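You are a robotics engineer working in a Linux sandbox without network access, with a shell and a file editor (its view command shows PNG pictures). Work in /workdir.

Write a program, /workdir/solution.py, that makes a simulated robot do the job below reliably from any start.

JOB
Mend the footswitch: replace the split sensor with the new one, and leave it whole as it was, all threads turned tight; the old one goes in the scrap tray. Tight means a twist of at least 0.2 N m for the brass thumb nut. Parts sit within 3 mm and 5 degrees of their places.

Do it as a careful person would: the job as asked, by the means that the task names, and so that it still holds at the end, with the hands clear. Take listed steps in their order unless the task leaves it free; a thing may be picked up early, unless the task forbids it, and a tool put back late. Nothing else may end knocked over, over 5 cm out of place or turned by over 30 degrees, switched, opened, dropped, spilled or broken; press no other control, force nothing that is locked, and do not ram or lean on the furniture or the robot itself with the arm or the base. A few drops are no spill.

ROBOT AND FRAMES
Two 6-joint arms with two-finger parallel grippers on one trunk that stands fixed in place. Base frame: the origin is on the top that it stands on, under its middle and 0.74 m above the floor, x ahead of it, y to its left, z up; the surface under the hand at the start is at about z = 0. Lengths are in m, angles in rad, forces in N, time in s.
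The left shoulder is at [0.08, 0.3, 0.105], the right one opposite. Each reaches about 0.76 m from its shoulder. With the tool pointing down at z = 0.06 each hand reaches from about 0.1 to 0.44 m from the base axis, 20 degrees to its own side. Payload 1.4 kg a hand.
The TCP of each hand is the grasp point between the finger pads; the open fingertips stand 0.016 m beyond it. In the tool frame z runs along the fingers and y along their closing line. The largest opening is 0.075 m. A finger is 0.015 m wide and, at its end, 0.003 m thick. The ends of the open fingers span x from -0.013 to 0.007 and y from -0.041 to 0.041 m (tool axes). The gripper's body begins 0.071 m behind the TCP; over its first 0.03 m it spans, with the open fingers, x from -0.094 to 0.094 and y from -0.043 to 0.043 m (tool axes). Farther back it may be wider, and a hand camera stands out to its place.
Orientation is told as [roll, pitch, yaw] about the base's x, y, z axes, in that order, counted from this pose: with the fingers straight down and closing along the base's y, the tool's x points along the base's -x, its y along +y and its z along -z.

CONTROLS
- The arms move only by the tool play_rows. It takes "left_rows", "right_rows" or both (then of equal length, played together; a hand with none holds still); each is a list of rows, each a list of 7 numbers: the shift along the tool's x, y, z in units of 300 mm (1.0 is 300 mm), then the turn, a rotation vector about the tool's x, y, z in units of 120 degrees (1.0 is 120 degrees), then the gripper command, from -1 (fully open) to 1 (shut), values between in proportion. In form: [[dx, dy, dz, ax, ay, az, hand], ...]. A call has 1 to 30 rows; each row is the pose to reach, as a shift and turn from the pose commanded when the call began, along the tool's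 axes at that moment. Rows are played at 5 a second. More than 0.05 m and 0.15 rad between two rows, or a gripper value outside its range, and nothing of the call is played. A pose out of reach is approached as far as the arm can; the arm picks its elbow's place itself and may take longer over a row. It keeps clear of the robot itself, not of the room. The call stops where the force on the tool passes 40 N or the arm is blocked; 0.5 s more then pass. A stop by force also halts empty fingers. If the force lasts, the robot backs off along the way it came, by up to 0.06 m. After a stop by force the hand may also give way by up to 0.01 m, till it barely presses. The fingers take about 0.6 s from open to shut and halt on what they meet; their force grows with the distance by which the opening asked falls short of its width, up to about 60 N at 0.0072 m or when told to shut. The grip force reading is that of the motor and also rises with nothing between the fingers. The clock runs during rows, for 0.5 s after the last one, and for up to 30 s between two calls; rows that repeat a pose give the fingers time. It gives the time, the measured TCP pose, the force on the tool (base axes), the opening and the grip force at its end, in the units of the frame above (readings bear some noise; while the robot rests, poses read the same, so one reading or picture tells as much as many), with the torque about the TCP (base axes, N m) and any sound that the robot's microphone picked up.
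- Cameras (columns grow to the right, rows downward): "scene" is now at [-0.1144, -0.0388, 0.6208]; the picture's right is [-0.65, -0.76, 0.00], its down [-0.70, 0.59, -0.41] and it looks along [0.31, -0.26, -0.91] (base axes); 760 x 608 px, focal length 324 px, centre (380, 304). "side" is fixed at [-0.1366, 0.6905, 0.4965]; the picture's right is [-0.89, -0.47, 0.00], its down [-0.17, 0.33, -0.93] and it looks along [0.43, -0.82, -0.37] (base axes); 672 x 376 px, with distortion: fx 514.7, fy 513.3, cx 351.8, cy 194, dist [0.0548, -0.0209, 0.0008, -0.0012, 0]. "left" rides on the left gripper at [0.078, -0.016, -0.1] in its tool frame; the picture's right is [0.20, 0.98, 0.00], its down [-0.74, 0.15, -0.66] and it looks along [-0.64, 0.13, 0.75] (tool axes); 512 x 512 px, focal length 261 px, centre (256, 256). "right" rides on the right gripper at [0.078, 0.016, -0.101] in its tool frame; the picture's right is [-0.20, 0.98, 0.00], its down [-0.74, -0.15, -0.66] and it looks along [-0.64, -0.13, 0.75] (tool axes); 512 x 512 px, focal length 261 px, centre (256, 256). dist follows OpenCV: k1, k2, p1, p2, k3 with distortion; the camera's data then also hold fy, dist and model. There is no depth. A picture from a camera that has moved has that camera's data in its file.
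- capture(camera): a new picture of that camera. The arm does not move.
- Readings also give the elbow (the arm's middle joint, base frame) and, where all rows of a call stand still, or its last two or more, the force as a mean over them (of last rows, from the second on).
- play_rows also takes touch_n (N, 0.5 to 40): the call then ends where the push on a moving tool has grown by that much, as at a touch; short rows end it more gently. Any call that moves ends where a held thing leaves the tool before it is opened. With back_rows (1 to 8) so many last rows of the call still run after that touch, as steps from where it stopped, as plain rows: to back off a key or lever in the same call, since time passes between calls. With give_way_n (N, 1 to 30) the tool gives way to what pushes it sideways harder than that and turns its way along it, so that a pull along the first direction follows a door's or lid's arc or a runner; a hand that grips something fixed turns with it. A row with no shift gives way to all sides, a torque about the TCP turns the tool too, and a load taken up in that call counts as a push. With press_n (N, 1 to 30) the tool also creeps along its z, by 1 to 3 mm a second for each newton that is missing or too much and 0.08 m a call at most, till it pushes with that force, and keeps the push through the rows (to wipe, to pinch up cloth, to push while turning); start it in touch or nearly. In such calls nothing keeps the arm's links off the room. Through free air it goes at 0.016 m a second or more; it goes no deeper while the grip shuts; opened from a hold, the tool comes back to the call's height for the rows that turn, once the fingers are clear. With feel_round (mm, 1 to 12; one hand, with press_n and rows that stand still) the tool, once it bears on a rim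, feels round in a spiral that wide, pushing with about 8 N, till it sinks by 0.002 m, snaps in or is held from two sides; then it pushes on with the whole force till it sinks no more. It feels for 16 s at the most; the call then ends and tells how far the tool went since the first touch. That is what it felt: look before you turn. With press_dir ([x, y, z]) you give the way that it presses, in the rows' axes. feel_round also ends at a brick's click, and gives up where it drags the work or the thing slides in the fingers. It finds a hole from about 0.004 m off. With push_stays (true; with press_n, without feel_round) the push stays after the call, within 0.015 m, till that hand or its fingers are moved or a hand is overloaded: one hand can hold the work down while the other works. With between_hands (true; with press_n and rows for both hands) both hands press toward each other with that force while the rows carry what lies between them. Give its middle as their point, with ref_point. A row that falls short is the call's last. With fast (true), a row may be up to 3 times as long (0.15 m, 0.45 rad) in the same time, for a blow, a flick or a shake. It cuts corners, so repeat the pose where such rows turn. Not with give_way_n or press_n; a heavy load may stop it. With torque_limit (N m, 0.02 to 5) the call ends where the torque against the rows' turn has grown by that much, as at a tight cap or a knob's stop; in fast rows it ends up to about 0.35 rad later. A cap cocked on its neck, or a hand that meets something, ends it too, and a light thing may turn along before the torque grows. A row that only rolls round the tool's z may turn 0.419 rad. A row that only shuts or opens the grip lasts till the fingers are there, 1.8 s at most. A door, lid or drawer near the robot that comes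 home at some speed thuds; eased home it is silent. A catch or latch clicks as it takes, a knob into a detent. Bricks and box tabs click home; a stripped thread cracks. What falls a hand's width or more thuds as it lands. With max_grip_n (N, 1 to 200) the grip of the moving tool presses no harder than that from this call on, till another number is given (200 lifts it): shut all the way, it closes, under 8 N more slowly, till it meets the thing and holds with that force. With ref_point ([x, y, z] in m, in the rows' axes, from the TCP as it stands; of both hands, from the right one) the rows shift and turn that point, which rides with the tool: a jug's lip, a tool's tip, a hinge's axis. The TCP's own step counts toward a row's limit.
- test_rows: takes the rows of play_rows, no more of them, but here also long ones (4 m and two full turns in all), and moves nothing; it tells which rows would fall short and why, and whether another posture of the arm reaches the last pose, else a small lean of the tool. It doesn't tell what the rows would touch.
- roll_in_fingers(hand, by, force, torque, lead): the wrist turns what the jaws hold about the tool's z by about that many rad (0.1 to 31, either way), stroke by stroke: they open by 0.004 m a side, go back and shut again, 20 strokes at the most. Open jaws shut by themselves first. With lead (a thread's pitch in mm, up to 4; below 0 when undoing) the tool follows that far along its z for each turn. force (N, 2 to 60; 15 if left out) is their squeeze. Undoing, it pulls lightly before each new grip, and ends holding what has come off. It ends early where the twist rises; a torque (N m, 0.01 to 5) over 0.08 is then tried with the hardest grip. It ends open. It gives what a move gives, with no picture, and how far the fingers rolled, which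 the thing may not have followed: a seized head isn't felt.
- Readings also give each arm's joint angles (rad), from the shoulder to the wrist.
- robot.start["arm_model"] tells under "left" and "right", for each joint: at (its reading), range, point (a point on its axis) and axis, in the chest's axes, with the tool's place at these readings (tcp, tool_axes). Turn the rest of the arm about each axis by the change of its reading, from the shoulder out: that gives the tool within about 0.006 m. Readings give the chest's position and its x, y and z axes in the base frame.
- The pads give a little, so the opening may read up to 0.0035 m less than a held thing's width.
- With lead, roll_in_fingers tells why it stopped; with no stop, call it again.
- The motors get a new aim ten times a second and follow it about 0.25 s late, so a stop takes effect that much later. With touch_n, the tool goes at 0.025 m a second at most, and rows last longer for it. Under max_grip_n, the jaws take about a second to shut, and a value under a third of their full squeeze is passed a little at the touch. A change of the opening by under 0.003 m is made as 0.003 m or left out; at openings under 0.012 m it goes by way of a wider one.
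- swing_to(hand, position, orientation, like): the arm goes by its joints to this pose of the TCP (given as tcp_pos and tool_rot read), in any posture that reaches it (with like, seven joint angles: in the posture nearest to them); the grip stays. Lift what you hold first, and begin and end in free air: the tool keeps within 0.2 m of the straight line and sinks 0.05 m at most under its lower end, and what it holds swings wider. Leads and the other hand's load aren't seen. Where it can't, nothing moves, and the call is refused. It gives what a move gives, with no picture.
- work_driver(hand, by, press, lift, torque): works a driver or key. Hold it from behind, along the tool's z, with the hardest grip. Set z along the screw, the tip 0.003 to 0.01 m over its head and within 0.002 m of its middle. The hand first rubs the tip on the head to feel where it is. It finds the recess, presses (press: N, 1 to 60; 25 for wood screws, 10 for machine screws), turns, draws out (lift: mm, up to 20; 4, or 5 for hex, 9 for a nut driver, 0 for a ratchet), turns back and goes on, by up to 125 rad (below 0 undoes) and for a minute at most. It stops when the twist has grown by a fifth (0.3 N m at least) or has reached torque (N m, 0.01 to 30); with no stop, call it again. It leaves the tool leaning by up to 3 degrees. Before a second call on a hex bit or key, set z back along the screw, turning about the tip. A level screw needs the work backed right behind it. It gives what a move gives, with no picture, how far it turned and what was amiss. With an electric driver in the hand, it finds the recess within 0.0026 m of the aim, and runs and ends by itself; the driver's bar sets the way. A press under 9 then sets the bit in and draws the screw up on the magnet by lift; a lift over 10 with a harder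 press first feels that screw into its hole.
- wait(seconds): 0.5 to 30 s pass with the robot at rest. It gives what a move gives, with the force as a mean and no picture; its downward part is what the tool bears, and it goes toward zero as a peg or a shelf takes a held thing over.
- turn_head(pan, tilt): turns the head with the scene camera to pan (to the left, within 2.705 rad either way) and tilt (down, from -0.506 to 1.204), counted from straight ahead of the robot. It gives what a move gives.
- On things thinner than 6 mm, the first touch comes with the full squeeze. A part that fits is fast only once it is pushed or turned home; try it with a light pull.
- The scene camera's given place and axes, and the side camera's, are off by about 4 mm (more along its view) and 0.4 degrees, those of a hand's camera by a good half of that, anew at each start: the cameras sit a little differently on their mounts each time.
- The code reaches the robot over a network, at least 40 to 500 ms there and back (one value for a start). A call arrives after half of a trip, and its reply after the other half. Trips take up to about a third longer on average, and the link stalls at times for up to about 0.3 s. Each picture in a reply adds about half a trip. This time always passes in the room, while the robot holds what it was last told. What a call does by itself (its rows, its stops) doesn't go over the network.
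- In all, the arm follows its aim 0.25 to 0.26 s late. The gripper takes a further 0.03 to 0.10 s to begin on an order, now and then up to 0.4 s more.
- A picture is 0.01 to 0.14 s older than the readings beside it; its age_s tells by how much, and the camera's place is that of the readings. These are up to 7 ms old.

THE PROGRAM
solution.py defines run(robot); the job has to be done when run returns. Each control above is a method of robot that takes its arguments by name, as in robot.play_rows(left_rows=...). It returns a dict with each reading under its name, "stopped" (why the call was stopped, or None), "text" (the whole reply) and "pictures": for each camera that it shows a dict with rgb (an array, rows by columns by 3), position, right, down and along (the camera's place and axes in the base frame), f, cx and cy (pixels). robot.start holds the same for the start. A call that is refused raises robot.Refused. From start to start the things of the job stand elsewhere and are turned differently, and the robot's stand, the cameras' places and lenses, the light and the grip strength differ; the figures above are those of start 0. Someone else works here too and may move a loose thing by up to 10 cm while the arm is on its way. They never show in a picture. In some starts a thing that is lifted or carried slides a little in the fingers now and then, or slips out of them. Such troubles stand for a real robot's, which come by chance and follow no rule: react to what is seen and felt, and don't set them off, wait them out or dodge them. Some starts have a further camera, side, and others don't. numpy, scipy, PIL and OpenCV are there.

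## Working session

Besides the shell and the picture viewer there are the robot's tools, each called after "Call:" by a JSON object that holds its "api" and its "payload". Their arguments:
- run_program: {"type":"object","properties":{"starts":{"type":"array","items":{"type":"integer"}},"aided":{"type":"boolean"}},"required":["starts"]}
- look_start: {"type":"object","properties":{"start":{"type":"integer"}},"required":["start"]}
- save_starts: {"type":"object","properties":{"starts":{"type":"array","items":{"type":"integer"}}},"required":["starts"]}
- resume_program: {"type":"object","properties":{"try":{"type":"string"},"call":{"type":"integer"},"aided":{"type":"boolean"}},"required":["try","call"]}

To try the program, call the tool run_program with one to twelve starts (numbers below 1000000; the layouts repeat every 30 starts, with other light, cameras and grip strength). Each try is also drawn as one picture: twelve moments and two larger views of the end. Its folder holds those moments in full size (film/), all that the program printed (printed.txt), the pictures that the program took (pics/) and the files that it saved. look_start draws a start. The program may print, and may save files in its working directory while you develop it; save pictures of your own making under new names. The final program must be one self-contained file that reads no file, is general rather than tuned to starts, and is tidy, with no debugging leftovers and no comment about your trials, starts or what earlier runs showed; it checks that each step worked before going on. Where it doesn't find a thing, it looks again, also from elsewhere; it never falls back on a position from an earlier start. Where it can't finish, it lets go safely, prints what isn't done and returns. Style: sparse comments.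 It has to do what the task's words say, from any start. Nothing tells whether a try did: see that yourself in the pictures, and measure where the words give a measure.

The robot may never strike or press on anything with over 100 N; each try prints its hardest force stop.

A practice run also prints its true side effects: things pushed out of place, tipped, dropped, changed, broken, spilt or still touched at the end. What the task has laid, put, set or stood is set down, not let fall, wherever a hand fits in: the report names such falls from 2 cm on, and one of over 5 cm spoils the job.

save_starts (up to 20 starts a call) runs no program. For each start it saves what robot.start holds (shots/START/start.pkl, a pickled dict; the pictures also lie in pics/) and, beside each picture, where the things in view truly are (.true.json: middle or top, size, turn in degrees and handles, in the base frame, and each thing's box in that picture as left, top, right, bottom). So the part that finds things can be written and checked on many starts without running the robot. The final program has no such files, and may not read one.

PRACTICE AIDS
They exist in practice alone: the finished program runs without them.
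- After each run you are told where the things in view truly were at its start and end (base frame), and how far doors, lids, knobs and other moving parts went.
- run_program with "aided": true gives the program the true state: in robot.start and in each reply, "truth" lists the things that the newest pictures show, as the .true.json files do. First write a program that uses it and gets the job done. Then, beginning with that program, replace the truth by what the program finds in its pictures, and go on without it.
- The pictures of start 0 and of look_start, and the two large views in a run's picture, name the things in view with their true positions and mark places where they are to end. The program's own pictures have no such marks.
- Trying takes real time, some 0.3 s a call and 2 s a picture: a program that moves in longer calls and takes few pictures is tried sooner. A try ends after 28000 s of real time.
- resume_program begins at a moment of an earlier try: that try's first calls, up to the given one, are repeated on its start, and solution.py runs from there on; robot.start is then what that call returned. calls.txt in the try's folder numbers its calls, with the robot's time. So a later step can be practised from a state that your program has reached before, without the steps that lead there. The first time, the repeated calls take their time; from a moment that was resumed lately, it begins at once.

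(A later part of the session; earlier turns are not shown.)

View /workdir/runs/013_start0/film.png

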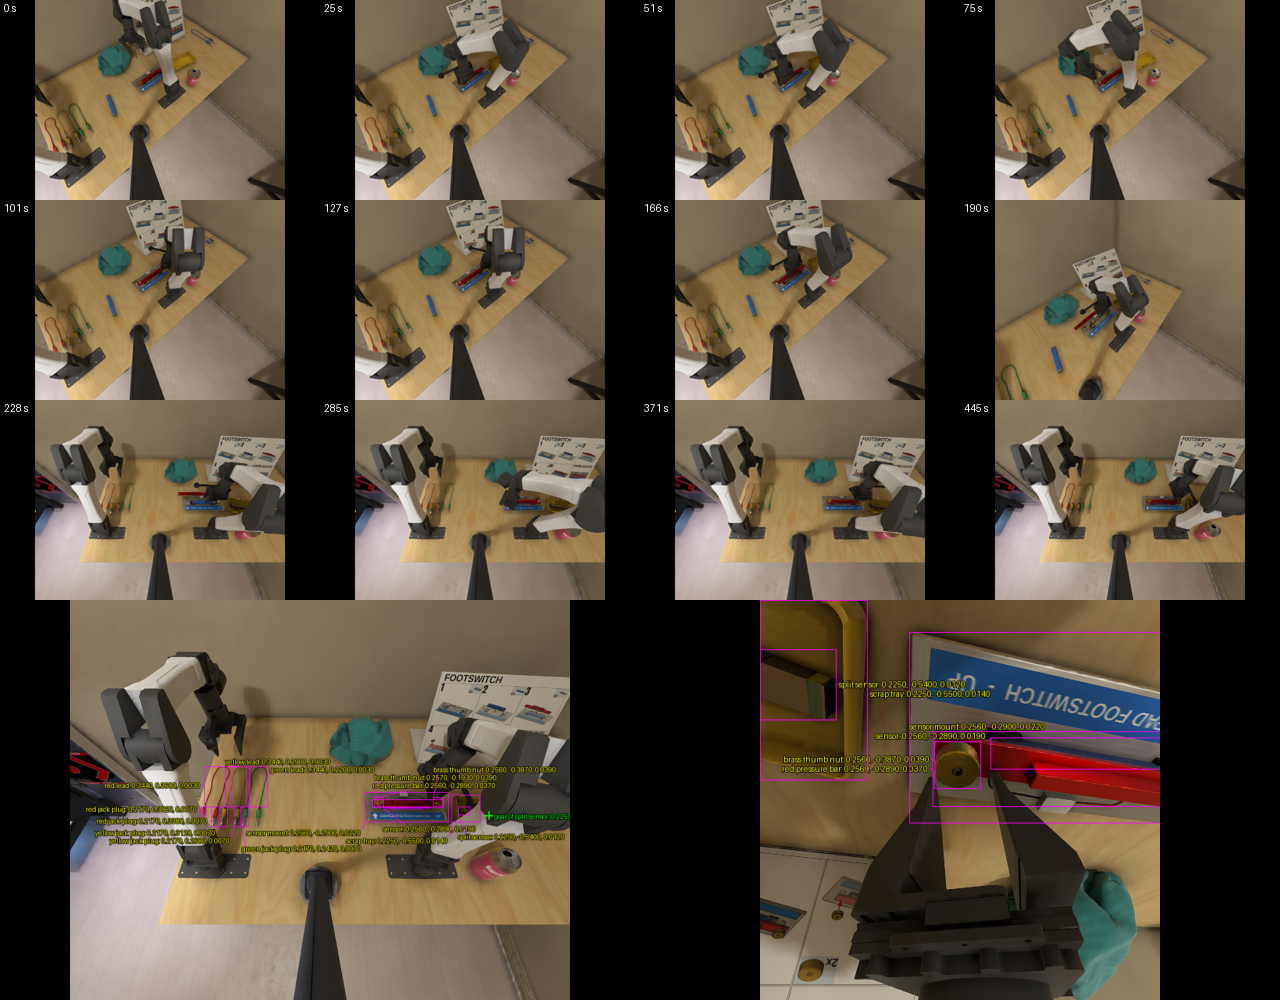

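```bash
cd /workdir && grep -n "" runs/013_start0/log.txt | sed -n 1,260p | cut -c1-200 | grep -v "sight\|pic " | head -170
```

```text
1:  spot tray [-72.0 -290.0 0.0|0.0 0.0 24.0] 0.18
2:  179s play r 10  [-0.5 -200.3 114.2|-0.1 -0.2 -43.7] aim-q [ -4.  11. -14.  11.   4.  -5.] w75.0 F [-1.1, 2.2, 0.2] M 0.0 G 0.0  
6:  spot tray [-32.0 -262.0 0.0|0.0 0.0 168.0] 0.87
7:  184s play r 7  [1.5 1.1 90.2|0.2 -0.2 -89.9] aim-q [-3. -8.  7.  2.  3. -1.] w44.0 F [1.1, -0.6, 0.4] M 0.03 G 0.0  
10:  spot split sensor [0.0 0.0 11.0|0.0 0.0 0.0] 0.54
11:  refine [-0.8 -0.3 9.9|0.3 -0.0 0.2] 67 108
12:  refine [-1.0 -0.3 10.2|0.0 -0.0 0.0] 67 108
13:  186s play r 3  [-1.1 -0.1 47.1|-0.1 0.2 -90.1] aim-q [-5.  3.  5. -1. -3. -6.] w44.0 F [-0.5, 1.0, 0.3] M -0.02 G 0.0  
16:  spot split sensor [1.0 -0.3 10.2|0.0 0.0 0.0] 0.56
17:  refine [-0.6 -0.3 11.1|0.3 0.1 -0.1] 81 108
18:  refine [-0.6 -0.4 11.0|0.0 -0.0 -0.0] 86 108
19:  187s play r 2  [-0.9 -0.2 30.7|-0.3 -0.1 -90.5] aim-q [ -9.   5.  10. -10.   2.  -6.] w44.0 F [0.5, 0.5, -0.3] M -0.01 G 0.1  
20:  188s play r 1  [-0.0 -0.9 30.1|-0.1 -0.2 -90.5] aim-q [-6.  5.  8. -3.  1. -4.] w18.7 F [-1.2, 0.0, 2.3] M 0.02 G 29.3  
23:  refine [-0.3 -0.3 11.4|0.5 0.1 -0.2] 70 94
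24:  held [0.1 -0.5 -0.4|-0.7 0.0 -0.3] 0.74
25:  190s play r 7  [-1.6 0.9 65.8|-0.5 -0.2 -90.5] aim-q [ -2.  -8. -11.   2.  -1.  -1.] w18.7 F [-0.1, -0.2, -2.1] M 0.0 G 28.9  
28:  refine [-1.5 0.2 46.5|0.5 0.4 -0.4] 56 94
29:  held [-0.0 -0.5 -0.5|-0.7 0.0 -0.3] 0.6
30:  193s play r 9  [-33.8 -262.6 66.2|-0.2 -0.9 -102.2] aim-q [ -3.   7. -10.   6.   0.  -1.] w18.7 F [-0.7, 1.7, -0.4] M -0.04 G 28.3  
34:  refine [-33.9 -262.4 47.2|-0.1 0.2 -11.9] 56 94
35:  held [0.1 -0.5 -0.5|-0.7 0.0 -0.3] 0.6
36:  spot tray [-34.0 -254.0 0.0|0.0 0.0 168.0] 0.45
37:  194s play r 1  [-34.0 -253.7 63.6|-0.3 -0.3 -102.3] aim-q [  5. -16.   3.   1.  -4.   6.] w18.7 F [1.5, -3.3, 0.0] M 0.03 G 28.8  
41:  refine [-34.2 -253.3 44.5|0.4 0.3 -11.9] 57 94
42:  held [0.2 -0.5 -0.4|-0.7 0.0 -0.3] 0.61
43:  196s play r 4  [-35.5 -253.5 30.3|-0.4 -0.7 -102.2] aim-q [-5.  7.  4. -5. -0. -3.] w18.7 F [0.7, 0.0, 0.0] M -0.03 G 28.3  
44:  196s play r 1  [-33.9 -252.8 25.5|-0.2 -0.6 -102.5] aim-q [-2.  8.  7. -9. -5.  1.] w18.7 F [-0.2, -1.3, 3.4] M -0.02 G 28.4  
45:  197s play r 1  [-34.9 -254.0 24.8|-0.2 -0.7 -102.5] aim-q [ -4.  14.  19. -26.  -2.  -8.] w18.7 F [0.7, 0.9, 5.5] M -0.04 G 28.4  
46:  198s play r 1  [-34.5 -253.7 25.3|-0.2 -0.7 -102.4] aim-q [ -6.  15.  19. -27.  -3.  -8.] w32.6 F [0.1, -0.8, -0.4] M -0.02 G 0.1  
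47:  200s play r 6  [-34.3 -251.1 79.0|-0.6 -0.4 -102.4] aim-q [  0.  -7. -12.   1.   3.   1.] w32.6 F [-0.9, -1.0, -1.5] M 0.02 G 0.1  
51:  spot split sensor [-35.1 -253.8 4.0|0.0 0.0 168.0] 0.43
52:  refine [-33.1 -251.9 6.5|0.4 0.1 -11.7] 64 108
53:  refine [-33.2 -252.2 4.0|-0.0 -0.0 -12.0] 51 108
54:=== checkpoint scrap call 98 sim 200.1 real 384
55:  spot new sensor [4.0 322.0 0.0|0.0 0.0 76.0] 0.96
56:  209s play r 20  [2.0 322.1 85.1|0.2 0.2 -13.8] aim-q [  3.  13. -17.   9.  -1.  -5.] w43.6 F [-1.1, -2.7, -1.7] M 0.01 G 0.0  
59:  spot new sensor [0.0 320.0 0.0|0.0 0.0 76.0] 0.98
60:  refine [-0.8 320.0 1.8|0.3 0.3 76.3] 117 122
61:  refine [-0.6 319.8 0.0|-0.0 -0.0 76.4] 101 122
62:  210s play r 4  [-1.8 319.2 38.0|0.1 -0.2 -13.6] aim-q [ 3. 14. -3.  2.  3.  3.] w43.6 F [0.3, 1.0, 0.8] M -0.01 G 0.1  
66:  spot new sensor [1.4 319.8 0.0|0.0 0.0 76.0] 0.99
67:  refine [-0.1 320.8 2.4|0.6 0.4 76.1] 117 122
69:  212s play r 2  [-0.2 319.6 19.3|-0.0 0.1 -14.1] aim-q [-5.  9.  3. -3. -3.  1.] w43.6 F [-0.1, 0.9, -0.1] M 0.02 G 0.0  
70:  213s play r 1  [-0.3 319.5 18.9|-0.1 0.1 -14.2] aim-q [-5.  8.  2. -3. -3. -1.] w18.7 F [-0.7, -1.2, -0.1] M 0.04 G 28.4  
74:  refine [1.3 319.4 0.3|0.4 0.1 75.8] 60 81
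75:  held [-0.3 1.7 -0.9|-0.2 -0.0 -0.1] 0.74
76:  216s play r 9  [-1.0 319.3 62.2|-0.6 0.4 -14.0] aim-q [  4. -17. -10.   7.   5.   3.] w18.7 F [0.4, 0.6, -1.9] M 0.02 G 28.7  
79:  refine [-0.7 318.5 43.4|0.8 0.8 76.0] 60 80
80:  held [-0.4 1.7 -0.9|-0.2 -0.0 -0.1] 0.75
81:  216s play r 1  [-1.6 318.9 66.5|-0.9 0.5 -14.1] aim-q [  0. -11.  -5.   5.  -2.   0.] w18.7 F [-0.2, -0.7, -1.0] M 0.01 G 28.5  
82:  219s play r 11  [0.5 0.0 64.7|-0.2 -0.6 -90.0] aim-q [ -4. -17.   8.  10.  -2.  -3.] w18.7 F [1.6, 0.1, -0.2] M -0.02 G 28.8  
85:  refine [4.4 -1.9 48.0|-0.5 -0.4 0.1] 59 80
86:  held [-0.4 1.7 -0.9|-0.2 -0.0 -0.1] 0.74
87:  221s play r 3  [-1.1 3.3 38.5|-0.4 -0.2 -90.1] aim-q [-1.  1.  3.  0. -5. -1.] w18.7 F [-1.2, -0.5, -0.9] M 0.02 G 28.9  
90:  refine [-1.0 0.8 20.1|0.0 0.3 -0.1] 59 80
91:  held [-0.4 1.7 -0.9|-0.2 -0.0 -0.2] 0.74
92:  miss 1.4 [-1.0 0.8 20.1|0.0 0.3 -0.1]
93:  222s play r 1  [-0.9 1.5 39.9|-0.2 -0.3 -90.1] aim-q [-6. -9. -8.  4. -2. -5.] w18.7 F [0.8, -0.6, -0.9] M -0.02 G 29.0  
96:  refine [-0.5 0.5 21.2|-0.0 0.2 0.4] 59 80
97:  held [-0.4 1.7 -0.9|-0.2 -0.0 -0.2] 0.74
98:  miss 1.11 [-0.5 0.5 21.2|-0.0 0.2 0.4]
99:  223s play r 1  [-0.8 2.0 39.8|-0.3 -0.3 -90.5] aim-q [ -7. -11.  -0.  -1.  -1.  -1.] w18.7 F [0.2, 0.3, -0.9] M -0.01 G 28.7  
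102:  refine [-0.3 0.4 21.2|-0.0 0.3 -0.2] 59 80
103:  held [-0.4 1.7 -0.9|-0.2 -0.0 -0.2] 0.74
104:  miss 0.62 [-0.3 0.4 21.2|-0.0 0.3 -0.2]
105:  224s play r 3  [-0.2 2.4 33.4|0.2 -0.3 -90.1] aim-q [  2.  12.  11. -10.  -1.  -7.] w18.7 F [-0.4, -0.6, 1.5] M 0.0 G 29.1  
108:  refine [0.0 0.1 14.7|-0.1 -0.1 -0.2] 50 80
109:  held [-0.4 1.7 -0.9|-0.2 -0.0 -0.2] 0.62
110:  225s play r 1  [-0.3 2.1 29.0|0.2 -0.3 -90.3] aim-q [-2. 14.  8. -8. -1. -9.] w18.7 F [0.2, 0.4, 6.0] M 0.01 G 28.5  
113:  refine [-0.8 0.0 10.6|-0.1 -0.2 -0.2] 62 80
114:  refine [-1.1 -1.0 8.3|-1.9 -0.2 -0.2] 69 80
115:  held [0.6 2.7 1.5|1.6 -0.0 -0.1] 0.86
116:  226s play r 1  [-0.6 1.4 29.5|0.2 -0.3 -90.5] aim-q [-0. 14.  9. -9. -1. -8.] w32.6 F [0.0, -0.1, -0.1] M 0.01 G 0.1  
117:  228s play r 4  [-1.4 2.1 70.2|0.2 -0.3 -90.5] aim-q [-3. -3. -9.  2.  0.  3.] w32.6 F [1.3, -0.4, -0.7] M 0.04 G 0.1  
120:  spot new sensor [-1.1 -1.0 8.3|0.0 0.0 0.0] 1.01
121:  refine [-0.1 0.7 12.4|1.0 0.1 -0.5] 99 122
122:  refine [-0.2 0.2 11.0|0.0 -0.0 -0.4] 91 122
123:=== checkpoint new call 125 sim 227.8 real 450
124:  229s play r 1  [-1.2 2.2 78.6|0.4 -0.3 -90.5] aim-q [-0. -3. -8.  3.  0. -1.] w32.6 F [1.1, -0.5, -0.7] M 0.04 G 0.1  
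125:  230s play r 4  [76.6 70.8 85.4|-0.3 0.1 -90.0] aim-q [ -2.  11. -10.  -3.  -3.  -1.] w35.6 F [-1.8, -0.1, -0.9] M 0.01 G 0.1  
128:  spot bar [79.2 42.6 0.0|0.0 0.0 0.0] 0.96
129:  refine [78.9 42.4 -0.1|0.6 0.1 -0.2] 157 205
130:  refine [78.9 42.4 -0.0|0.0 0.0 -0.1] 137 205
131:  232s play r 3  [78.2 70.7 41.0|0.0 -0.2 -90.1] aim-q [-3. 10.  5. -5.  2. -3.] w35.6 F [0.4, -0.8, 0.6] M 0.0 G 0.1  
134:  spot bar [78.9 42.4 -0.0|0.0 0.0 0.0] 0.95
135:  refine [78.6 42.5 -1.6|-0.2 0.2 0.1] 141 208
136:  refine [78.9 42.5 -0.0|0.0 0.0 -0.0] 145 208
137:  234s play r 2  [78.1 71.1 22.8|-0.1 0.2 -90.1] aim-q [-6.  9.  3. -3. -1. -8.] w35.6 F [0.6, 0.7, 1.7] M -0.03 G 0.0  
138:  235s play r 1  [78.2 71.3 22.8|-0.1 0.2 -90.1] aim-q [-6.  8.  4. -3. -1. -9.] w11.4 F [-0.1, 0.2, 2.3] M 0.02 G 37.2  
141:  refine [77.7 42.2 -1.3|0.1 0.1 0.1] 79 116
142:  held [0.0 1.5 0.8|0.1 -0.0 -0.2] 0.68
143:  237s play r 9  [76.5 72.0 67.9|-0.6 -0.1 -90.1] aim-q [  2. -14. -15.   9.  -4.   0.] w11.4 F [0.8, -0.5, -2.4] M 0.03 G 37.3  
146:  refine [76.6 41.9 44.3|-0.2 0.6 -0.1] 102 116
147:  held [-0.1 1.6 0.8|0.1 -0.0 -0.2] 0.88
148:  238s play r 1  [75.2 71.2 68.9|-1.1 -0.3 -90.3] aim-q [  0. -12. -15.   8.  -1.  -0.] w11.4 F [-1.3, -0.5, -1.9] M 0.03 G 37.6  
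149:  239s play r 3  [-2.4 29.0 71.8|-0.5 0.1 -90.3] aim-q [-2. -6.  6. -5. -5. -4.] w11.4 F [2.4, 0.4, -0.1] M -0.03 G 38.1  
152:  refine [-2.6 0.5 48.4|-0.0 0.4 0.3] 94 116
153:  held [-0.1 1.6 0.8|0.1 -0.0 -0.2] 0.81
154:  240s play r 1  [-2.6 29.6 68.9|-0.4 -0.0 -90.5] aim-q [-7. 11.  1. -8. -2. -2.] w11.4 F [0.1, 0.8, -0.8] M 0.01 G 37.9  
157:  refine [-2.8 0.1 45.2|-0.1 0.3 -0.2] 97 116
158:  held [-0.1 1.6 0.8|0.1 -0.0 -0.2] 0.84
159:  miss 3.32 [-2.8 0.1 45.2|-0.1 0.3 -0.2]
160:  241s play r 1  [-2.1 29.6 68.1|-0.5 0.1 -90.3] aim-q [ -5.   5. -13.  -6.  -4.  -7.] w11.4 F [-0.9, 1.6, -1.7] M 0.02 G 38.1  
163:  refine [-2.5 -0.1 44.1|0.0 0.6 -0.2] 94 116
164:  held [-0.1 1.6 0.8|0.1 -0.0 -0.2] 0.81
165:  miss 2.94 [-2.5 -0.1 44.1|0.0 0.6 -0.2]
166:  242s play r 1  [-1.6 29.4 68.9|-0.2 0.2 -90.1] aim-q [  2.  -6. -12.  -4.   1.  -2.] w11.4 F [0.9, -0.1, -2.4] M -0.01 G 37.1  
169:  refine [-1.6 -0.2 45.0|0.1 0.2 -0.0] 92 116
170:  held [-0.1 1.6 0.8|0.1 -0.0 -0.2] 0.79
171:  miss 1.66 [-1.6 -0.2 45.0|0.1 0.2 -0.0]
172:  243s play r 1  [-1.6 30.2 68.7|-0.3 0.2 -90.2] aim-q [  4.   7. -12.  -0.   1.   3.] w11.4 F [-0.7, 0.1, -2.0] M 0.05 G 38.2  
175:  refine [-1.5 -0.2 45.0|0.1 0.2 -0.2] 92 116
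176:  held [-0.1 1.6 0.8|0.1 -0.0 -0.2] 0.79
177:  miss 1.87 [-1.5 -0.2 45.0|0.1 0.2 -0.2]
178:  244s play r 1  [-1.5 30.0 69.1|-0.2 0.1 -90.1] aim-q [  4.   1. -11.  -1.   1.  -0.] w11.4 F [-0.9, -0.2, -1.2] M -0.02 G 38.0  
181:  refine [-1.4 0.3 45.3|0.0 0.2 -0.0] 94 116
182:  held [-0.1 1.6 0.8|0.1 -0.0 -0.2] 0.81
183:  miss 1.45 [-1.4 0.3 45.3|0.0 0.2 -0.0]
184:  245s play r 3  [-0.7 29.3 58.9|-0.4 0.1 -90.3] aim-q [-4. -0.  4. -2. -0. -1.] w11.4 F [1.6, 0.7, 0.1] M -0.01 G 37.7  
187:  refine [-1.1 0.4 35.0|0.0 0.5 0.1] 86 116
188:  held [-0.1 1.6 0.8|0.1 -0.0 -0.1] 0.74
189:  246s play r 3  [-1.1 30.8 50.1|-0.3 0.2 -90.0] aim-q [  1.   7.  12. -14.   2.  -2.] w11.4 F [0.6, -1.0, 4.5] M -0.06 G 38.0  
192:  refine [-0.8 0.5 26.6|0.0 0.2 -0.0] 88 116
193:  held [-0.1 1.6 0.8|0.1 -0.0 -0.1] 0.76
194:  248s play r 1  [-0.9 29.7 50.6|-0.2 0.1 -90.2] aim-q [  3.   8.  12. -15.   2.  -2.] w24.4 F [-0.3, 0.4, -0.2] M 0.0 G 0.1  
195:  249s play r 2  [-1.6 29.9 69.3|-0.2 0.1 -90.2] aim-q [ -1.  -5. -12.   6.   0.  -1.] w24.4 F [-0.3, 0.0, -1.2] M 0.06 G 0.0  
198:  spot bar [-0.8 0.5 26.6|0.0 0.0 0.0] 0.81
199:  refine [-0.6 0.4 26.9|0.1 0.0 0.0] 116 162
200:  refine [-0.6 0.4 27.0|0.0 0.0 0.0] 117 161
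201:=== checkpoint baron call 155 sim 249.0 real 488
202:  250s play r 1  [-3.0 29.9 77.1|-0.4 0.1 -90.2] aim-q [  1.  -4. -13.   5.  -0.   1.] w24.4 F [-0.4, -0.1, -1.2] M -0.03 G 0.0  
203:  254s play r 18  [36.9 109.2 88.5|-0.2 0.4 29.8] aim-q [ 6.  1. -2. -1.  2. -6.] w38.5 F [-3.0, -0.8, -0.9] M -0.02 G 0.1  
206:  spot left nut [36.5 111.7 10.2|0.0 0.0 0.0] 0.93
207:  refine [35.0 110.4 9.8|0.9 0.6 119.9] 52 56
208:  refine [34.9 110.5 10.2|0.0 0.0 119.9] 48 56
209:  256s play r 3  [35.6 111.2 46.4|-0.1 0.0 30.0] aim-q [ 4.  4. 12. -6. -6.  6.] w38.5 F [0.3, -0.1, 1.5] M 0.04 G 0.1  
212:  spot left nut [36.9 110.5 10.2|0.0 0.0 0.0] 0.92
213:  refine [35.9 111.0 8.8|0.9 -0.8 119.9] 44 56
214:  refine [35.2 110.6 10.2|0.0 -0.0 119.9] 48 56
215:  257s play r 2  [35.3 109.6 29.2|-0.2 0.1 29.8] aim-q [-4.  7.  8. -7.  1. -6.] w38.5 F [0.3, -0.5, 1.1] M 0.01 G 0.1  
216:  258s play r 1  [35.3 109.4 29.1|-0.1 0.1 29.8] aim-q [-3.  7.  8. -7.  3. -4.] w26.0 F [0.5, 0.8, 2.5] M -0.03 G 22.4  
219:  refine [35.2 110.7 10.2|0.2 0.1 120.0] 34 42
220:  held [0.2 1.0 0.1|-0.0 -0.0 0.0] 0.81
221:  260s play r 7  [33.3 111.5 65.2|0.0 0.3 29.7] aim-q [  3.  -9. -11.   8.  -2.  -3.] w26.0 F [1.2, 0.4, -1.5] M -0.01 G 22.3  
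224:  refine [35.3 111.5 46.6|0.2 0.0 119.6] 26 42
225:  held [0.1 1.1 0.1|-0.0 -0.0 0.0] 0.62
226:  263s play r 9  [0.3 97.2 65.8|-0.1 -0.0 90.0] aim-q [  2. -10.   7.   1.   4.  -9.] w26.0 F [1.4, 1.2, -0.4] M 0.02 G 22.8  
229:  refine [1.2 97.0 47.1|0.2 0.0 179.8] 21 42
230:  held [0.1 1.1 0.1|-0.0 -0.0 0.0] 0.5
231:  264s play r 1  [-0.6 96.1 63.7|0.2 -0.1 90.0] aim-q [ 1. -9.  6. -3. -1. -5.] w26.0 F [1.3, 0.5, -0.4] M 0.0 G 23.1  
234:  refine [-0.6 97.2 45.2|0.0 -0.4 -180.0] 25 42
235:  held [0.2 1.0 0.1|-0.0 -0.0 0.0] 0.6
236:  miss 0.58 [-0.6 97.2 45.2|0.0 -0.4 -180.0]
237:  265s play r 3  [0.5 96.1 55.5|-0.2 -0.0 89.9] aim-q [0. 6. 6. 1. 4. 4.] w26.0 F [0.3, 0.8, 2.7] M 0.03 G 22.4  
240:  refine [0.5 97.7 37.1|-0.1 -0.0 180.0] 41 42
241:  held [0.1 1.1 0.1|-0.0 -0.0 0.0] 0.98
242:  266s play r 1  [0.0 96.5 55.2|0.2 -0.0 89.9] aim-q [1. 4. 6. 0. 5. 3.] w38.9 F [-0.6, -1.0, -0.2] M 0.01 G 0.0  
243:  267s play r 2  [-0.9 97.0 67.8|0.6 0.2 89.9] aim-q [ -3. -16.  -9.   6.  -3.  -2.] w38.9 F [0.1, 0.0, -0.2] M -0.01 G 0.0  
246:  spot left nut [0.5 99.7 37.1|0.0 0.0 0.0] 0.86
247:  refine [0.4 98.0 36.6|0.4 -0.3 180.0] 45 56
248:=== checkpoint nuton0 call 174 sim 267.1 real 521
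251:  refine [0.3 97.0 37.9|-0.0 0.0 0.0] 43 56
252:  268s play r 1  [-0.6 96.2 77.1|0.7 0.3 89.8] aim-q [  1.  -7. -11.   8.  -0.   1.] w38.9 F [0.1, 0.0, -1.9] M 0.01 G 0.1  
253:  271s play r 9  [-0.0 97.3 79.1|-0.0 0.3 151.1] aim-q [-10.  -7.   3.  10.   1. -15.] w38.9 F [0.4, 1.7, 0.3] M -0.04 G 0.0  
256:  272s play r 3  [-1.7 98.1 55.7|0.0 -0.0 151.4] aim-q [-3.  9.  5. -4. -4. -5.] w38.9 F [0.2, 0.7, 0.3] M 0.0 G 0.1  
257:  278s play r 27 {'fast': True} [-0.1 97.4 55.2|0.1 -0.2 151.5] aim-q [ -6. -11.  10.   1.   2.  -5.] w38.3 F [0.5, 1.2, 0.8] M -0.03 G 0.1  
260:  refine [0.0 97.2 37.1|-0.0 -0.0 0.0] 47 56
```

```bash
cd /workdir && grep -v "sight\|pic " runs/013_start0/log.txt | sed -n 170,215p | cut -c1-200; echo; grep -v "sight\|pic " runs/012_start0/log.txt | head -120 | cut -c1-200
```

```text
  291s play r 27 {'fast': True} [-0.7 97.6 53.8|-0.2 -0.3 151.7] aim-q [-4. -4.  6.  4.  1.  1.] w37.6 F [1.0, 1.0, 0.5] M -0.04 G 0.0  
  refine [-0.0 97.2 35.9|-0.0 -0.0 0.0] 44 56
  298s play r 27 {'fast': True} [0.9 97.3 53.2|0.0 0.5 151.3] aim-q [-10.  -9.   7.   8.  -3. -12.] w37.8 F [0.7, 1.5, 0.5] M -0.01 G 0.1  
  refine [-0.0 97.1 35.3|-0.0 -0.0 0.0] 40 56
  304s play r 27 {'fast': True} [-1.0 98.0 52.0|0.0 -0.4 151.3] aim-q [ -8. -10.   8.   3.   1. -10.] w38.1 F [1.7, 1.5, 0.6] M 0.01 G 0.1  
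  refine [0.0 97.2 34.5|-0.0 -0.0 0.0] 43 56
  311s play r 27 {'fast': True} [-0.0 96.7 51.5|0.2 0.1 151.3] aim-q [ -8. -10.   7.   4.   1. -10.] w37.8 F [-0.5, 0.9, -0.4] M -0.02 G 0.0  
  refine [-0.0 97.2 34.0|-0.0 -0.0 0.0] 44 56
  317s play r 27 {'fast': True} [-0.7 97.9 51.1|-0.0 -0.2 151.7] aim-q [-8. -8.  8.  3. -2. -4.] w38.3 F [-0.6, 1.6, 0.7] M -0.02 G 0.0  
  refine [-0.1 97.1 33.3|-0.0 -0.0 0.0] 43 56
  324s play r 27 {'fast': True} [-0.8 95.2 51.3|0.2 0.3 151.3] aim-q [-6. -1.  4. -1. -2. -8.] w38.3 F [1.3, 1.2, 1.3] M -0.01 G 0.0  
  refine [-0.0 97.2 32.7|-0.0 -0.0 0.0] 43 52
  328s play r 13 {'fast': True} [-0.6 97.9 49.5|0.2 -0.3 -93.1] aim-q [ -2. -10.   8.   8. -11.  31.] w25.3 F [0.4, 0.2, 0.8] M 0.27 G 23.1  
  329s play r 1  [-0.3 97.8 49.7|0.2 -0.2 -94.7] aim-q [ -2.  -6.   5.   7. -10.   3.] w38.5 F [2.0, 0.4, -0.1] M 0.06 G 0.0  
  332s play r 12 {'fast': True} [-0.6 98.7 49.8|-0.3 -0.2 151.7] aim-q [-9. -5.  5.  7.  1. -4.] w38.5 F [0.9, 2.1, 0.3] M -0.05 G 0.1  
  refine [-0.0 97.1 32.2|-0.0 -0.0 0.0] 41 56
  336s play r 13 {'fast': True} [-0.3 95.7 49.3|0.4 -0.5 -93.9] aim-q [ 4. -5.  4.  8. -6. 22.] w25.3 F [1.4, -2.8, 2.3] M 0.25 G 18.7  
  337s play r 1  [-0.7 96.1 49.1|0.3 -0.7 -94.7] aim-q [-2. -5.  4.  4. -9.  3.] w38.3 F [0.2, 0.0, -0.2] M 0.02 G 0.0  
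  340s play r 12 {'fast': True} [-1.0 98.3 49.7|-0.2 -0.3 151.4] aim-q [ -9.  -7.   6.   5.   1. -10.] w38.3 F [0.7, 1.6, 0.5] M -0.01 G 0.0  
  refine [-0.0 97.1 32.1|-0.0 -0.0 0.0] 37 56
  341s play r 3  [-2.7 100.0 80.2|-0.2 -0.2 151.3] aim-q [-7. -5. -8.  5. -1. -9.] w38.3 F [-0.8, -1.4, -1.2] M -0.05 G 0.1  
=== checkpoint tight0 call 204 sim 341.1 real 652
  347s play r 26  [36.0 -110.2 88.5|-0.3 0.3 -30.1] aim-q [-8.  1. -2. -1. -0.  1.] w38.3 F [-1.6, 1.4, -0.7] M 0.02 G 0.0  
  spot right nut [35.9 -112.1 10.2|0.0 0.0 0.0] 0.92
  refine [35.7 -110.8 8.4|0.7 0.7 60.0] 47 56
  refine [35.3 -110.1 10.2|0.0 0.0 60.0] 45 56
  348s play r 3  [35.4 -108.9 46.4|0.1 -0.2 -29.8] aim-q [ 2. 12.  3. -1.  7. -5.] w38.3 F [-0.4, -0.9, 0.5] M 0.01 G 0.0  
  spot right nut [37.3 -112.1 10.2|0.0 0.0 0.0] 0.93
  refine [36.3 -111.3 8.0|1.0 0.5 60.0] 50 56
  refine [35.4 -110.5 10.2|0.0 0.0 60.0] 47 56
  350s play r 2  [35.2 -109.6 28.5|-0.2 0.0 -30.2] aim-q [-4.  7.  5. -4.  1. -2.] w38.3 F [0.0, -0.1, 1.1] M 0.03 G 0.0  
  350s play r 1  [35.0 -109.7 28.3|-0.2 -0.1 -30.1] aim-q [-4. 10.  2. -1.  1.  1.] w25.7 F [1.2, -0.8, 3.2] M -0.01 G 17.8  
  refine [35.8 -110.1 10.2|-0.0 0.1 59.9] 34 41
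  held [0.0 0.9 -0.7|-0.0 -0.0 0.0] 0.83
  353s play r 7  [35.0 -107.6 64.6|-0.1 0.5 -30.2] aim-q [  0. -13.  -6.   0.   1.  -6.] w25.7 F [-0.2, 0.0, -1.7] M -0.02 G 17.2  
  refine [35.9 -108.5 46.5|0.4 0.2 60.0] 30 41
  held [0.0 0.9 -0.7|-0.0 -0.0 0.0] 0.73
  355s play r 9  [0.1 -94.8 65.1|-0.1 0.1 -90.1] aim-q [-9. -7.  4.  5. -4.  1.] w25.7 F [1.5, -0.7, -0.1] M 0.04 G 17.7  
  refine [0.7 -94.8 47.3|0.2 0.0 0.2] 14 39
  refine [0.6 -95.0 46.8|1.8 -0.0 0.2] 20 40
  held [0.3 1.1 -0.2|-1.6 0.0 0.0] 0.5
  356s play r 1  [0.7 -93.6 63.4|-0.3 -1.8 -89.9] aim-q [-5. -8.  5. -4.  0. -4.] w25.7 F [1.6, -1.7, 0.0] M 0.05 G 16.9  
  refine [-0.4 -95.6 45.1|-0.1 0.4 -0.1] 20 41
  held [0.3 1.1 -0.2|-1.6 0.0 0.0] 0.49
  miss 1.5 [-0.4 -95.6 45.1|-0.1 0.4 -0.1]
  357s play r 1  [-0.2 -94.1 63.5|-0.3 -1.6 -89.9] aim-q [-11.  -0. -10.  -0.  -8. -10.] w25.7 F [-0.6, -0.1, -1.5] M -0.02 G 17.2  

  spot mount [258.0 -280.0 0.0|0.0 0.0 0.0] 0.57
  4s play r 5  [11.8 -85.6 124.0|-0.3 -0.2 -17.1] aim-q [-6. -2. -1.  3.  0. -4.] w75.0 F [-0.3, 1.9, 0.2] M -0.03 G 0.0  
  5s play r 4  [-1.5 1.2 124.5|0.2 0.3 6.1] aim-q [ 1. -6.  4.  2. -2.  7.] w75.0 F [1.0, 0.2, 0.1] M 0.02 G 0.1  
eye [-1.79 -0.38  1.09  0.48 -0.04 -0.66] 134 146
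  spot mount [-2.0 -14.0 0.0|0.0 0.0 0.0] 0.74
=== checkpoint survey call 4 sim 5.2 real 14
  11s play r 15  [0.2 96.5 80.5|0.2 -0.0 -93.4] aim-q [ 7. -5.  7. -4.  3. 12.] w38.1 F [0.9, -0.4, 0.4] M 0.0 G 0.1  
  12s play r 3  [-0.7 97.1 50.3|-0.1 -0.2 -93.8] aim-q [ -9.   7.   7.  -7.  -8. -11.] w38.1 F [0.1, 0.0, 0.0] M -0.01 G 0.0  
  19s play r 27 {'fast': True} [-1.2 97.9 50.6|-0.2 0.3 -93.5] aim-q [ 5. -6.  3.  6.  1.  8.] w38.1 F [1.5, -0.1, 0.8] M 0.02 G 0.0  
  25s play r 27 {'fast': True} [-0.4 96.3 51.1|0.3 -0.2 -93.7] aim-q [ 4. -2.  1.  9.  0.  4.] w38.3 F [1.1, -0.4, 1.0] M -0.01 G 0.0  
  refine [0.1 96.9 33.7|0.0 0.0 0.0] 45 56
  32s play r 27 {'fast': True} [-1.4 98.2 52.7|-0.2 0.1 -93.6] aim-q [ 0. -6.  6.  2. -3.  3.] w37.6 F [0.9, -0.7, -0.8] M 0.0 G 0.0  
  38s play r 27 {'fast': True} [0.1 95.9 53.5|0.1 -0.3 -93.7] aim-q [ 6. -6.  7.  3. -0.  7.] w38.1 F [0.6, 0.4, 0.1] M 0.02 G 0.0  
  44s play r 27 {'fast': True} [-0.5 97.6 54.2|-0.1 0.1 -93.6] aim-q [ 4. -7.  7.  4. -2.  6.] w38.1 F [-0.2, 0.0, -1.1] M 0.03 G 0.1  
  51s play r 27 {'fast': True} [0.1 96.6 53.2|0.1 -0.4 -93.7] aim-q [  2. -10.   3.   9.  -2.   1.] w37.8 F [0.4, -0.8, 0.0] M 0.02 G 0.1  
  refine [0.1 96.9 36.4|0.0 0.0 0.0] 41 54
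  57s play r 27 {'fast': True} [-0.9 98.2 54.4|-0.2 0.2 -93.9] aim-q [ 2. -8.  2.  7. -0. -2.] w38.3 F [2.2, -0.2, 0.7] M 0.03 G 0.0  
  64s play r 27 {'fast': True} [-0.1 96.1 56.0|0.1 -0.3 -93.4] aim-q [ 6. -7.  7.  3. -1. 10.] w38.5 F [2.2, -0.4, 0.7] M 0.0 G 0.2  
  70s play r 27 {'fast': True} [-0.7 97.7 56.1|-0.0 0.1 -93.7] aim-q [ 3. -6.  3.  7. -3.  3.] w37.6 F [2.4, 0.2, 1.4] M 0.02 G 0.1  
  72s play r 6 {'fast': True} [0.1 97.4 56.0|-0.3 -0.4 0.1] aim-q [ -1.   9. -13.   5.  -3. -10.] w26.0 F [-1.2, -0.8, -1.4] M -0.04 G 22.3  
  refine [0.2 96.9 38.4|-0.3 0.4 90.1] 39 42
  held [-0.1 1.4 0.4|-0.0 -0.0 0.0] 0.93
  73s play r 2  [-1.9 96.6 65.0|-0.5 0.1 -0.0] aim-q [  1. -13. -10.   6.   1.   5.] w26.0 F [0.5, -0.8, -2.2] M 0.04 G 22.9  
  refine [-0.4 96.6 45.9|0.0 0.5 90.0] 32 42
  held [-0.0 1.4 0.4|-0.0 -0.0 0.0] 0.76
  75s play r 5  [35.1 110.3 65.2|0.2 -0.0 29.9] aim-q [  5.   8. -15.  12.  -2.  -7.] w26.0 F [-2.1, -0.7, -1.0] M -0.05 G 23.0  
  refine [36.6 110.3 46.6|-0.1 -0.1 119.8] 25 42
  held [-0.1 1.5 0.4|-0.0 -0.0 0.0] 0.6
  77s play r 3  [36.0 108.3 36.2|-0.2 -0.3 29.7] aim-q [-2. 12. -2.  4.  2.  3.] w26.0 F [-0.3, 0.2, 0.7] M 0.01 G 22.9  
  77s play r 1  [34.7 110.0 30.1|0.1 0.1 30.3] aim-q [ 3.  7.  2. -1. -4. -3.] w26.0 F [-1.0, -1.3, 1.4] M 0.0 G 23.0  
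  78s play r 1  [35.3 108.9 29.5|-0.0 -0.0 29.9] aim-q [ -4.  15.  11. -16.  -1.   5.] w26.0 F [-0.3, 1.1, 6.3] M -0.03 G 22.9  
  80s play r 1  [34.6 108.8 30.0|0.1 0.1 30.0] aim-q [ -4.  16.  12. -20.   1.   7.] w38.9 F [0.0, -1.4, -0.4] M 0.0 G 0.0  
  81s play r 5  [32.6 108.0 79.4|0.2 0.4 30.3] aim-q [  5.  -4. -14.   3.   2.  -1.] w38.9 F [0.7, -0.1, -1.3] M -0.02 G 0.1  
=== checkpoint undo0 call 30 sim 81.1 real 157
  87s play r 26  [-2.1 -97.9 78.7|0.2 -0.4 -147.1] aim-q [-3. -1. -1.  7. -3.  6.] w38.9 F [0.2, 0.2, 0.4] M -0.02 G 0.1  
  88s play r 3  [-2.2 -97.4 49.4|-0.2 -0.4 -147.0] aim-q [-2.  7.  4. -6. -1. -3.] w38.9 F [1.7, -0.2, 0.8] M 0.0 G 0.1  
  95s play r 27 {'fast': True} [-0.2 -96.3 50.7|-0.1 0.3 -146.8] aim-q [ 8. -6.  4.  6.  1. 11.] w37.8 F [-0.3, -1.0, -0.4] M 0.04 G 0.0  
  101s play r 27 {'fast': True} [-0.4 -97.7 52.0|0.2 -0.2 -147.0] aim-q [ 5. -4.  6.  5. -0.  4.] w38.1 F [1.8, -1.4, 0.0] M 0.03 G 0.1  
  refine [-0.1 -97.0 33.3|0.0 -0.0 0.0] 38 56
  108s play r 27 {'fast': True} [-1.1 -95.5 51.9|-0.2 0.2 -147.2] aim-q [ 6. -2.  1.  3. -0.  1.] w38.1 F [1.6, -1.6, 0.4] M 0.01 G 0.1  
  114s play r 27 {'fast': True} [-1.1 -97.4 52.9|0.2 -0.2 -146.8] aim-q [ 7. -3.  4.  5.  0.  9.] w37.8 F [1.7, -2.3, 0.6] M 0.03 G 0.0  
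  121s play r 27 {'fast': True} [-0.1 -96.6 54.5|0.0 0.4 -147.1] aim-q [ 9. -2.  4.  4.  2.  6.] w38.3 F [1.2, -0.7, 0.8] M 0.04 G 0.1  
  127s play r 27 {'fast': True} [-1.1 -97.5 54.2|0.1 -0.3 -146.8] aim-q [ 7. -5.  5.  4. -0.  9.] w38.5 F [1.0, -1.2, -0.3] M 0.0 G 0.2  
  refine [-0.1 -97.1 36.2|0.0 -0.0 0.0] 39 56
  134s play r 27 {'fast': True} [-0.0 -96.1 56.2|0.0 0.3 -146.9] aim-q [ 6. -2.  6.  2.  0.  8.] w38.3 F [1.2, -1.7, 0.2] M 0.03 G 0.0  
  140s play r 27 {'fast': True} [-1.3 -97.3 55.6|0.3 -0.3 -147.0] aim-q [ 5. -1.  1.  6. -2.  4.] w38.5 F [0.9, -1.2, 0.4] M 0.04 G 0.1  
  146s play r 27 {'fast': True} [0.7 -96.7 57.0|0.0 0.3 -146.8] aim-q [ 7. -7.  7.  6.  0. 10.] w38.5 F [0.7, -0.6, 0.7] M -0.01 G 0.1  
  149s play r 9 {'fast': True} [0.3 -96.7 56.6|0.1 -0.2 0.2] aim-q [ 5. -6.  3.  1.  8. -2.] w25.7 F [1.8, -1.4, -0.9] M -0.01 G 18.5  
  refine [-0.2 -97.5 38.2|-0.1 -0.2 90.3] 36 41
  held [-0.1 0.9 0.1|-0.0 -0.0 0.0] 0.88
  150s play r 2  [-1.7 -97.5 65.1|0.5 0.3 0.1] aim-q [ -3. -14.  -8.   3.  -3.  -1.] w25.7 F [-0.8, 0.7, -1.5] M 0.0 G 17.7  
  refine [-0.0 -96.7 46.2|0.2 -0.6 90.4] 29 42
  held [-0.1 0.8 0.1|-0.0 -0.0 0.0] 0.69
  151s play r 3  [35.1 -110.9 66.3|-0.0 -0.0 -15.3] aim-q [ -2.  10. -12.   6.   5.   4.] w25.7 F [0.2, 1.2, -1.6] M -0.04 G 17.8  
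  refine [36.3 -109.8 47.5|0.0 -0.1 74.8] 26 42
  held [-0.0 0.8 0.1|-0.0 -0.0 0.0] 0.62
  153s play r 3  [35.0 -110.4 35.9|0.2 -0.2 -15.2] aim-q [-2. 12. -2.  2. -2. -5.] w25.7 F [-0.3, 0.5, 0.9] M -0.01 G 17.5  
  153s play r 1  [35.1 -109.2 29.6|0.1 0.1 -14.8] aim-q [ 3.  8.  0. -1.  6.  1.] w25.7 F [-0.3, -0.7, 0.6] M 0.01 G 18.0  
  154s play r 1  [35.1 -109.9 29.0|0.1 0.0 -15.0] aim-q [ -5.  16.  11. -17.   1.   0.] w25.7 F [0.7, 0.0, 6.3] M 0.01 G 17.8  
  156s play r 1  [34.7 -109.8 29.5|0.1 0.1 -15.0] aim-q [ -5.  16.  12. -20.   1.   0.] w39.8 F [-0.5, 1.2, 0.7] M -0.02 G 0.0  
  157s play r 5  [33.8 -108.6 79.9|0.2 0.5 -14.9] aim-q [ 4. -9. -7. -2.  1.  0.] w39.8 F [-1.0, -1.6, -1.1] M -0.03 G 0.0  
=== checkpoint undo1 call 56 sim 157.1 real 296
  160s play r 11  [-0.5 26.8 99.2|0.0 -0.1 -89.8] aim-q [10. -6.  3.  7.  3. 13.] w35.9 F [1.4, -1.0, 1.3] M 0.06 G 0.1  
  spot bar [0.0 0.0 27.0|0.0 0.0 0.0] 0.94
  refine [0.2 -0.2 26.1|-0.1 -0.4 0.0] 151 208
  refine [0.3 -0.2 27.0|0.0 0.0 0.0] 146 208
  162s play r 3  [-0.6 26.9 66.9|-0.3 0.1 -89.8] aim-q [ 0.  4.  5. -4. -4.  2.] w35.9 F [-0.7, 1.3, 0.7] M -0.05 G 0.1  
  spot bar [0.3 -0.2 27.0|0.0 0.0 0.0] 0.93
  refine [0.1 -0.8 26.6|0.4 3.7 -0.0] 139 208
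  refine [0.4 -0.9 27.0|-0.0 0.0 0.1] 130 208
  163s play r 2  [-1.4 26.0 48.6|-0.2 -0.3 -90.2] aim-q [ 2. 10. -0. -4. -0.  2.] w35.9 F [0.8, 0.9, 0.9] M -0.03 G 0.0  
  164s play r 1  [-0.3 26.8 48.2|0.0 -0.2 -90.2] aim-q [-1. 10. -2.  3.  2.  0.] w11.4 F [-0.5, 0.6, -0.1] M 0.0 G 50.9  
  refine [-0.6 0.1 25.7|0.8 -0.2 -0.2] 84 118
  held [-0.0 -0.8 0.0|-0.9 -0.0 -0.1] 0.71
  166s play r 4  [-2.3 27.5 69.9|-0.1 -0.1 -90.1] aim-q [ -0.  -6. -12.   3.  -5.   2.] w11.4 F [-1.1, -0.1, -2.1] M 0.03 G 51.0  
  refine [-2.3 -0.2 46.6|0.7 0.0 -0.1] 92 118
  held [0.0 -0.8 0.0|-0.9 -0.0 -0.1] 0.78
  167s play r 3  [77.0 66.8 68.4|-0.6 -1.2 -90.2] aim-q [  5.   7. -15.   1.   1.   3.] w11.4 F [-2.7, -0.7, -2.5] M 0.04 G 50.7  
  refine [77.3 39.0 45.9|-0.3 0.5 -0.1] 97 118
  held [-0.0 -0.8 0.0|-0.9 -0.0 -0.1] 0.82
  168s play r 4  [78.0 67.1 29.5|-0.6 -1.0 -90.0] aim-q [ -5.   3.   7. -11.  -5.  -3.] w11.4 F [-0.2, 0.0, 0.5] M 0.02 G 50.5  
  169s play r 1  [77.8 67.3 23.1|-0.5 -1.0 -90.4] aim-q [-0.  6.  2. -7. -0. -0.] w11.4 F [0.5, 0.0, 0.3] M 0.0 G 51.0  
  170s play r 1  [79.0 69.4 21.4|0.0 -0.5 -89.8] aim-q [-3. 13.  7. -9.  7. -4.] w11.4 F [0.5, -0.4, 1.8] M 0.06 G 50.8  
  171s play r 1  [79.3 68.0 20.9|-0.1 -0.4 -90.1] aim-q [ -2.  17.  17. -25.  14.   9.] w11.4 F [-1.2, -0.5, 5.5] M 0.0 G 50.3  
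  172s play r 1  [78.6 68.8 21.6|-0.2 -0.2 -90.1] aim-q [ -3.  19.  17. -29.  18.   8.] w25.3 F [-0.2, -0.7, -0.3] M 0.03 G 0.0  
  174s play r 6  [78.0 70.2 79.1|-0.3 -0.3 -89.7] aim-q [-0. -8. -9.  6. -6. -4.] w25.3 F [-0.6, -0.9, -0.7] M -0.01 G 0.0  
=== checkpoint baroff call 73 sim 173.8 real 330
  spot tray [-74.0 -290.0 0.0|0.0 0.0 24.0] 0.18
  179s play r 10  [0.2 -200.4 114.4|-0.1 -0.0 -43.5] aim-q [-6.  5. -7.  6.  4. -4.] w75.0 F [-1.4, 2.0, -1.0] M 0.01 G 0.2  
  spot tray [-32.0 -262.0 0.0|0.0 0.0 168.0] 0.87
  183s play r 7  [1.0 0.7 90.1|0.2 -0.2 -90.1] aim-q [-1. -5.  5.  1.  2. -3.] w44.0 F [1.2, -1.0, 0.9] M 0.04 G 0.0  
  spot split sensor [0.0 0.0 11.0|0.0 0.0 0.0] 0.53
  refine [0.2 -0.2 10.4|0.4 -2.0 0.5] 67 108
  refine [-0.4 -0.3 10.2|0.0 -0.0 0.6] 69 108
  185s play r 3  [-0.4 -0.6 47.5|-0.2 0.0 -89.6] aim-q [-4.  3.  7. -3. -0. -8.] w44.0 F [-0.4, 1.1, 1.3] M 0.0 G 0.0  
  spot split sensor [-0.4 -0.3 10.2|0.0 0.0 0.0] 0.57
  refine [-0.0 -0.4 11.2|0.1 1.7 -0.3] 79 108
  refine [0.4 -0.5 11.0|-0.0 0.0 -0.3] 79 108
  186s play r 2  [0.0 0.1 29.8|-0.3 0.0 -90.5] aim-q [-8.  4.  6. -5. -0. -0.] w44.0 F [0.4, 0.5, 0.8] M 0.02 G 0.1  
  187s play r 1  [0.0 0.8 28.7|-0.3 0.0 -90.5] aim-q [-11.   3.   3.   0.  -0.  -4.] w18.7 F [0.0, -0.9, 0.9] M 0.03 G 28.4  
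  refine [-0.4 -0.0 11.8|0.8 0.3 -0.2] 74 95
  held [0.2 0.4 -2.6|-0.8 -0.0 -0.5] 0.78
  190s play r 7  [-1.3 1.4 63.7|-0.6 0.0 -90.7] aim-q [  1.  -9. -10.   4.  -1.   1.] w18.7 F [-0.5, -0.5, -2.2] M 0.0 G 28.9  
  refine [-1.7 0.5 46.6|0.8 0.6 -0.2] 65 95
  held [0.4 0.4 -2.6|-0.8 -0.0 -0.5] 0.68
  192s play r 9  [-34.2 -262.1 64.4|-0.1 -1.2 -102.6] aim-q [ -0.  14. -16.  11.  -1.  -3.] w18.7 F [-1.6, 2.3, -1.3] M -0.01 G 28.9  
  refine [-34.9 -262.7 47.5|-0.4 0.1 -12.1] 60 95
  held [0.5 0.4 -2.6|-0.8 -0.0 -0.5] 0.63
  spot tray [-34.0 -254.0 0.0|0.0 0.0 168.0] 0.44
Traceback (most recent call last):
  File "solution.py", line 1091, in run
    step(job, *args)
    ~~~~^^^^^^^^^^^^
  File "solution.py", line 1043, in scrap
    self.put_down(arm, raised(tray, TRAY_FLOOR))
                       ~~~~~~^^^^^^^^^^^^^^^^^^
  File "solution.py", line 78, in raised
    return shift(z=z - T[2, 3]) @ T
                       ~^^^^^^
TypeError: 'NoneType' object is not subscriptable
```

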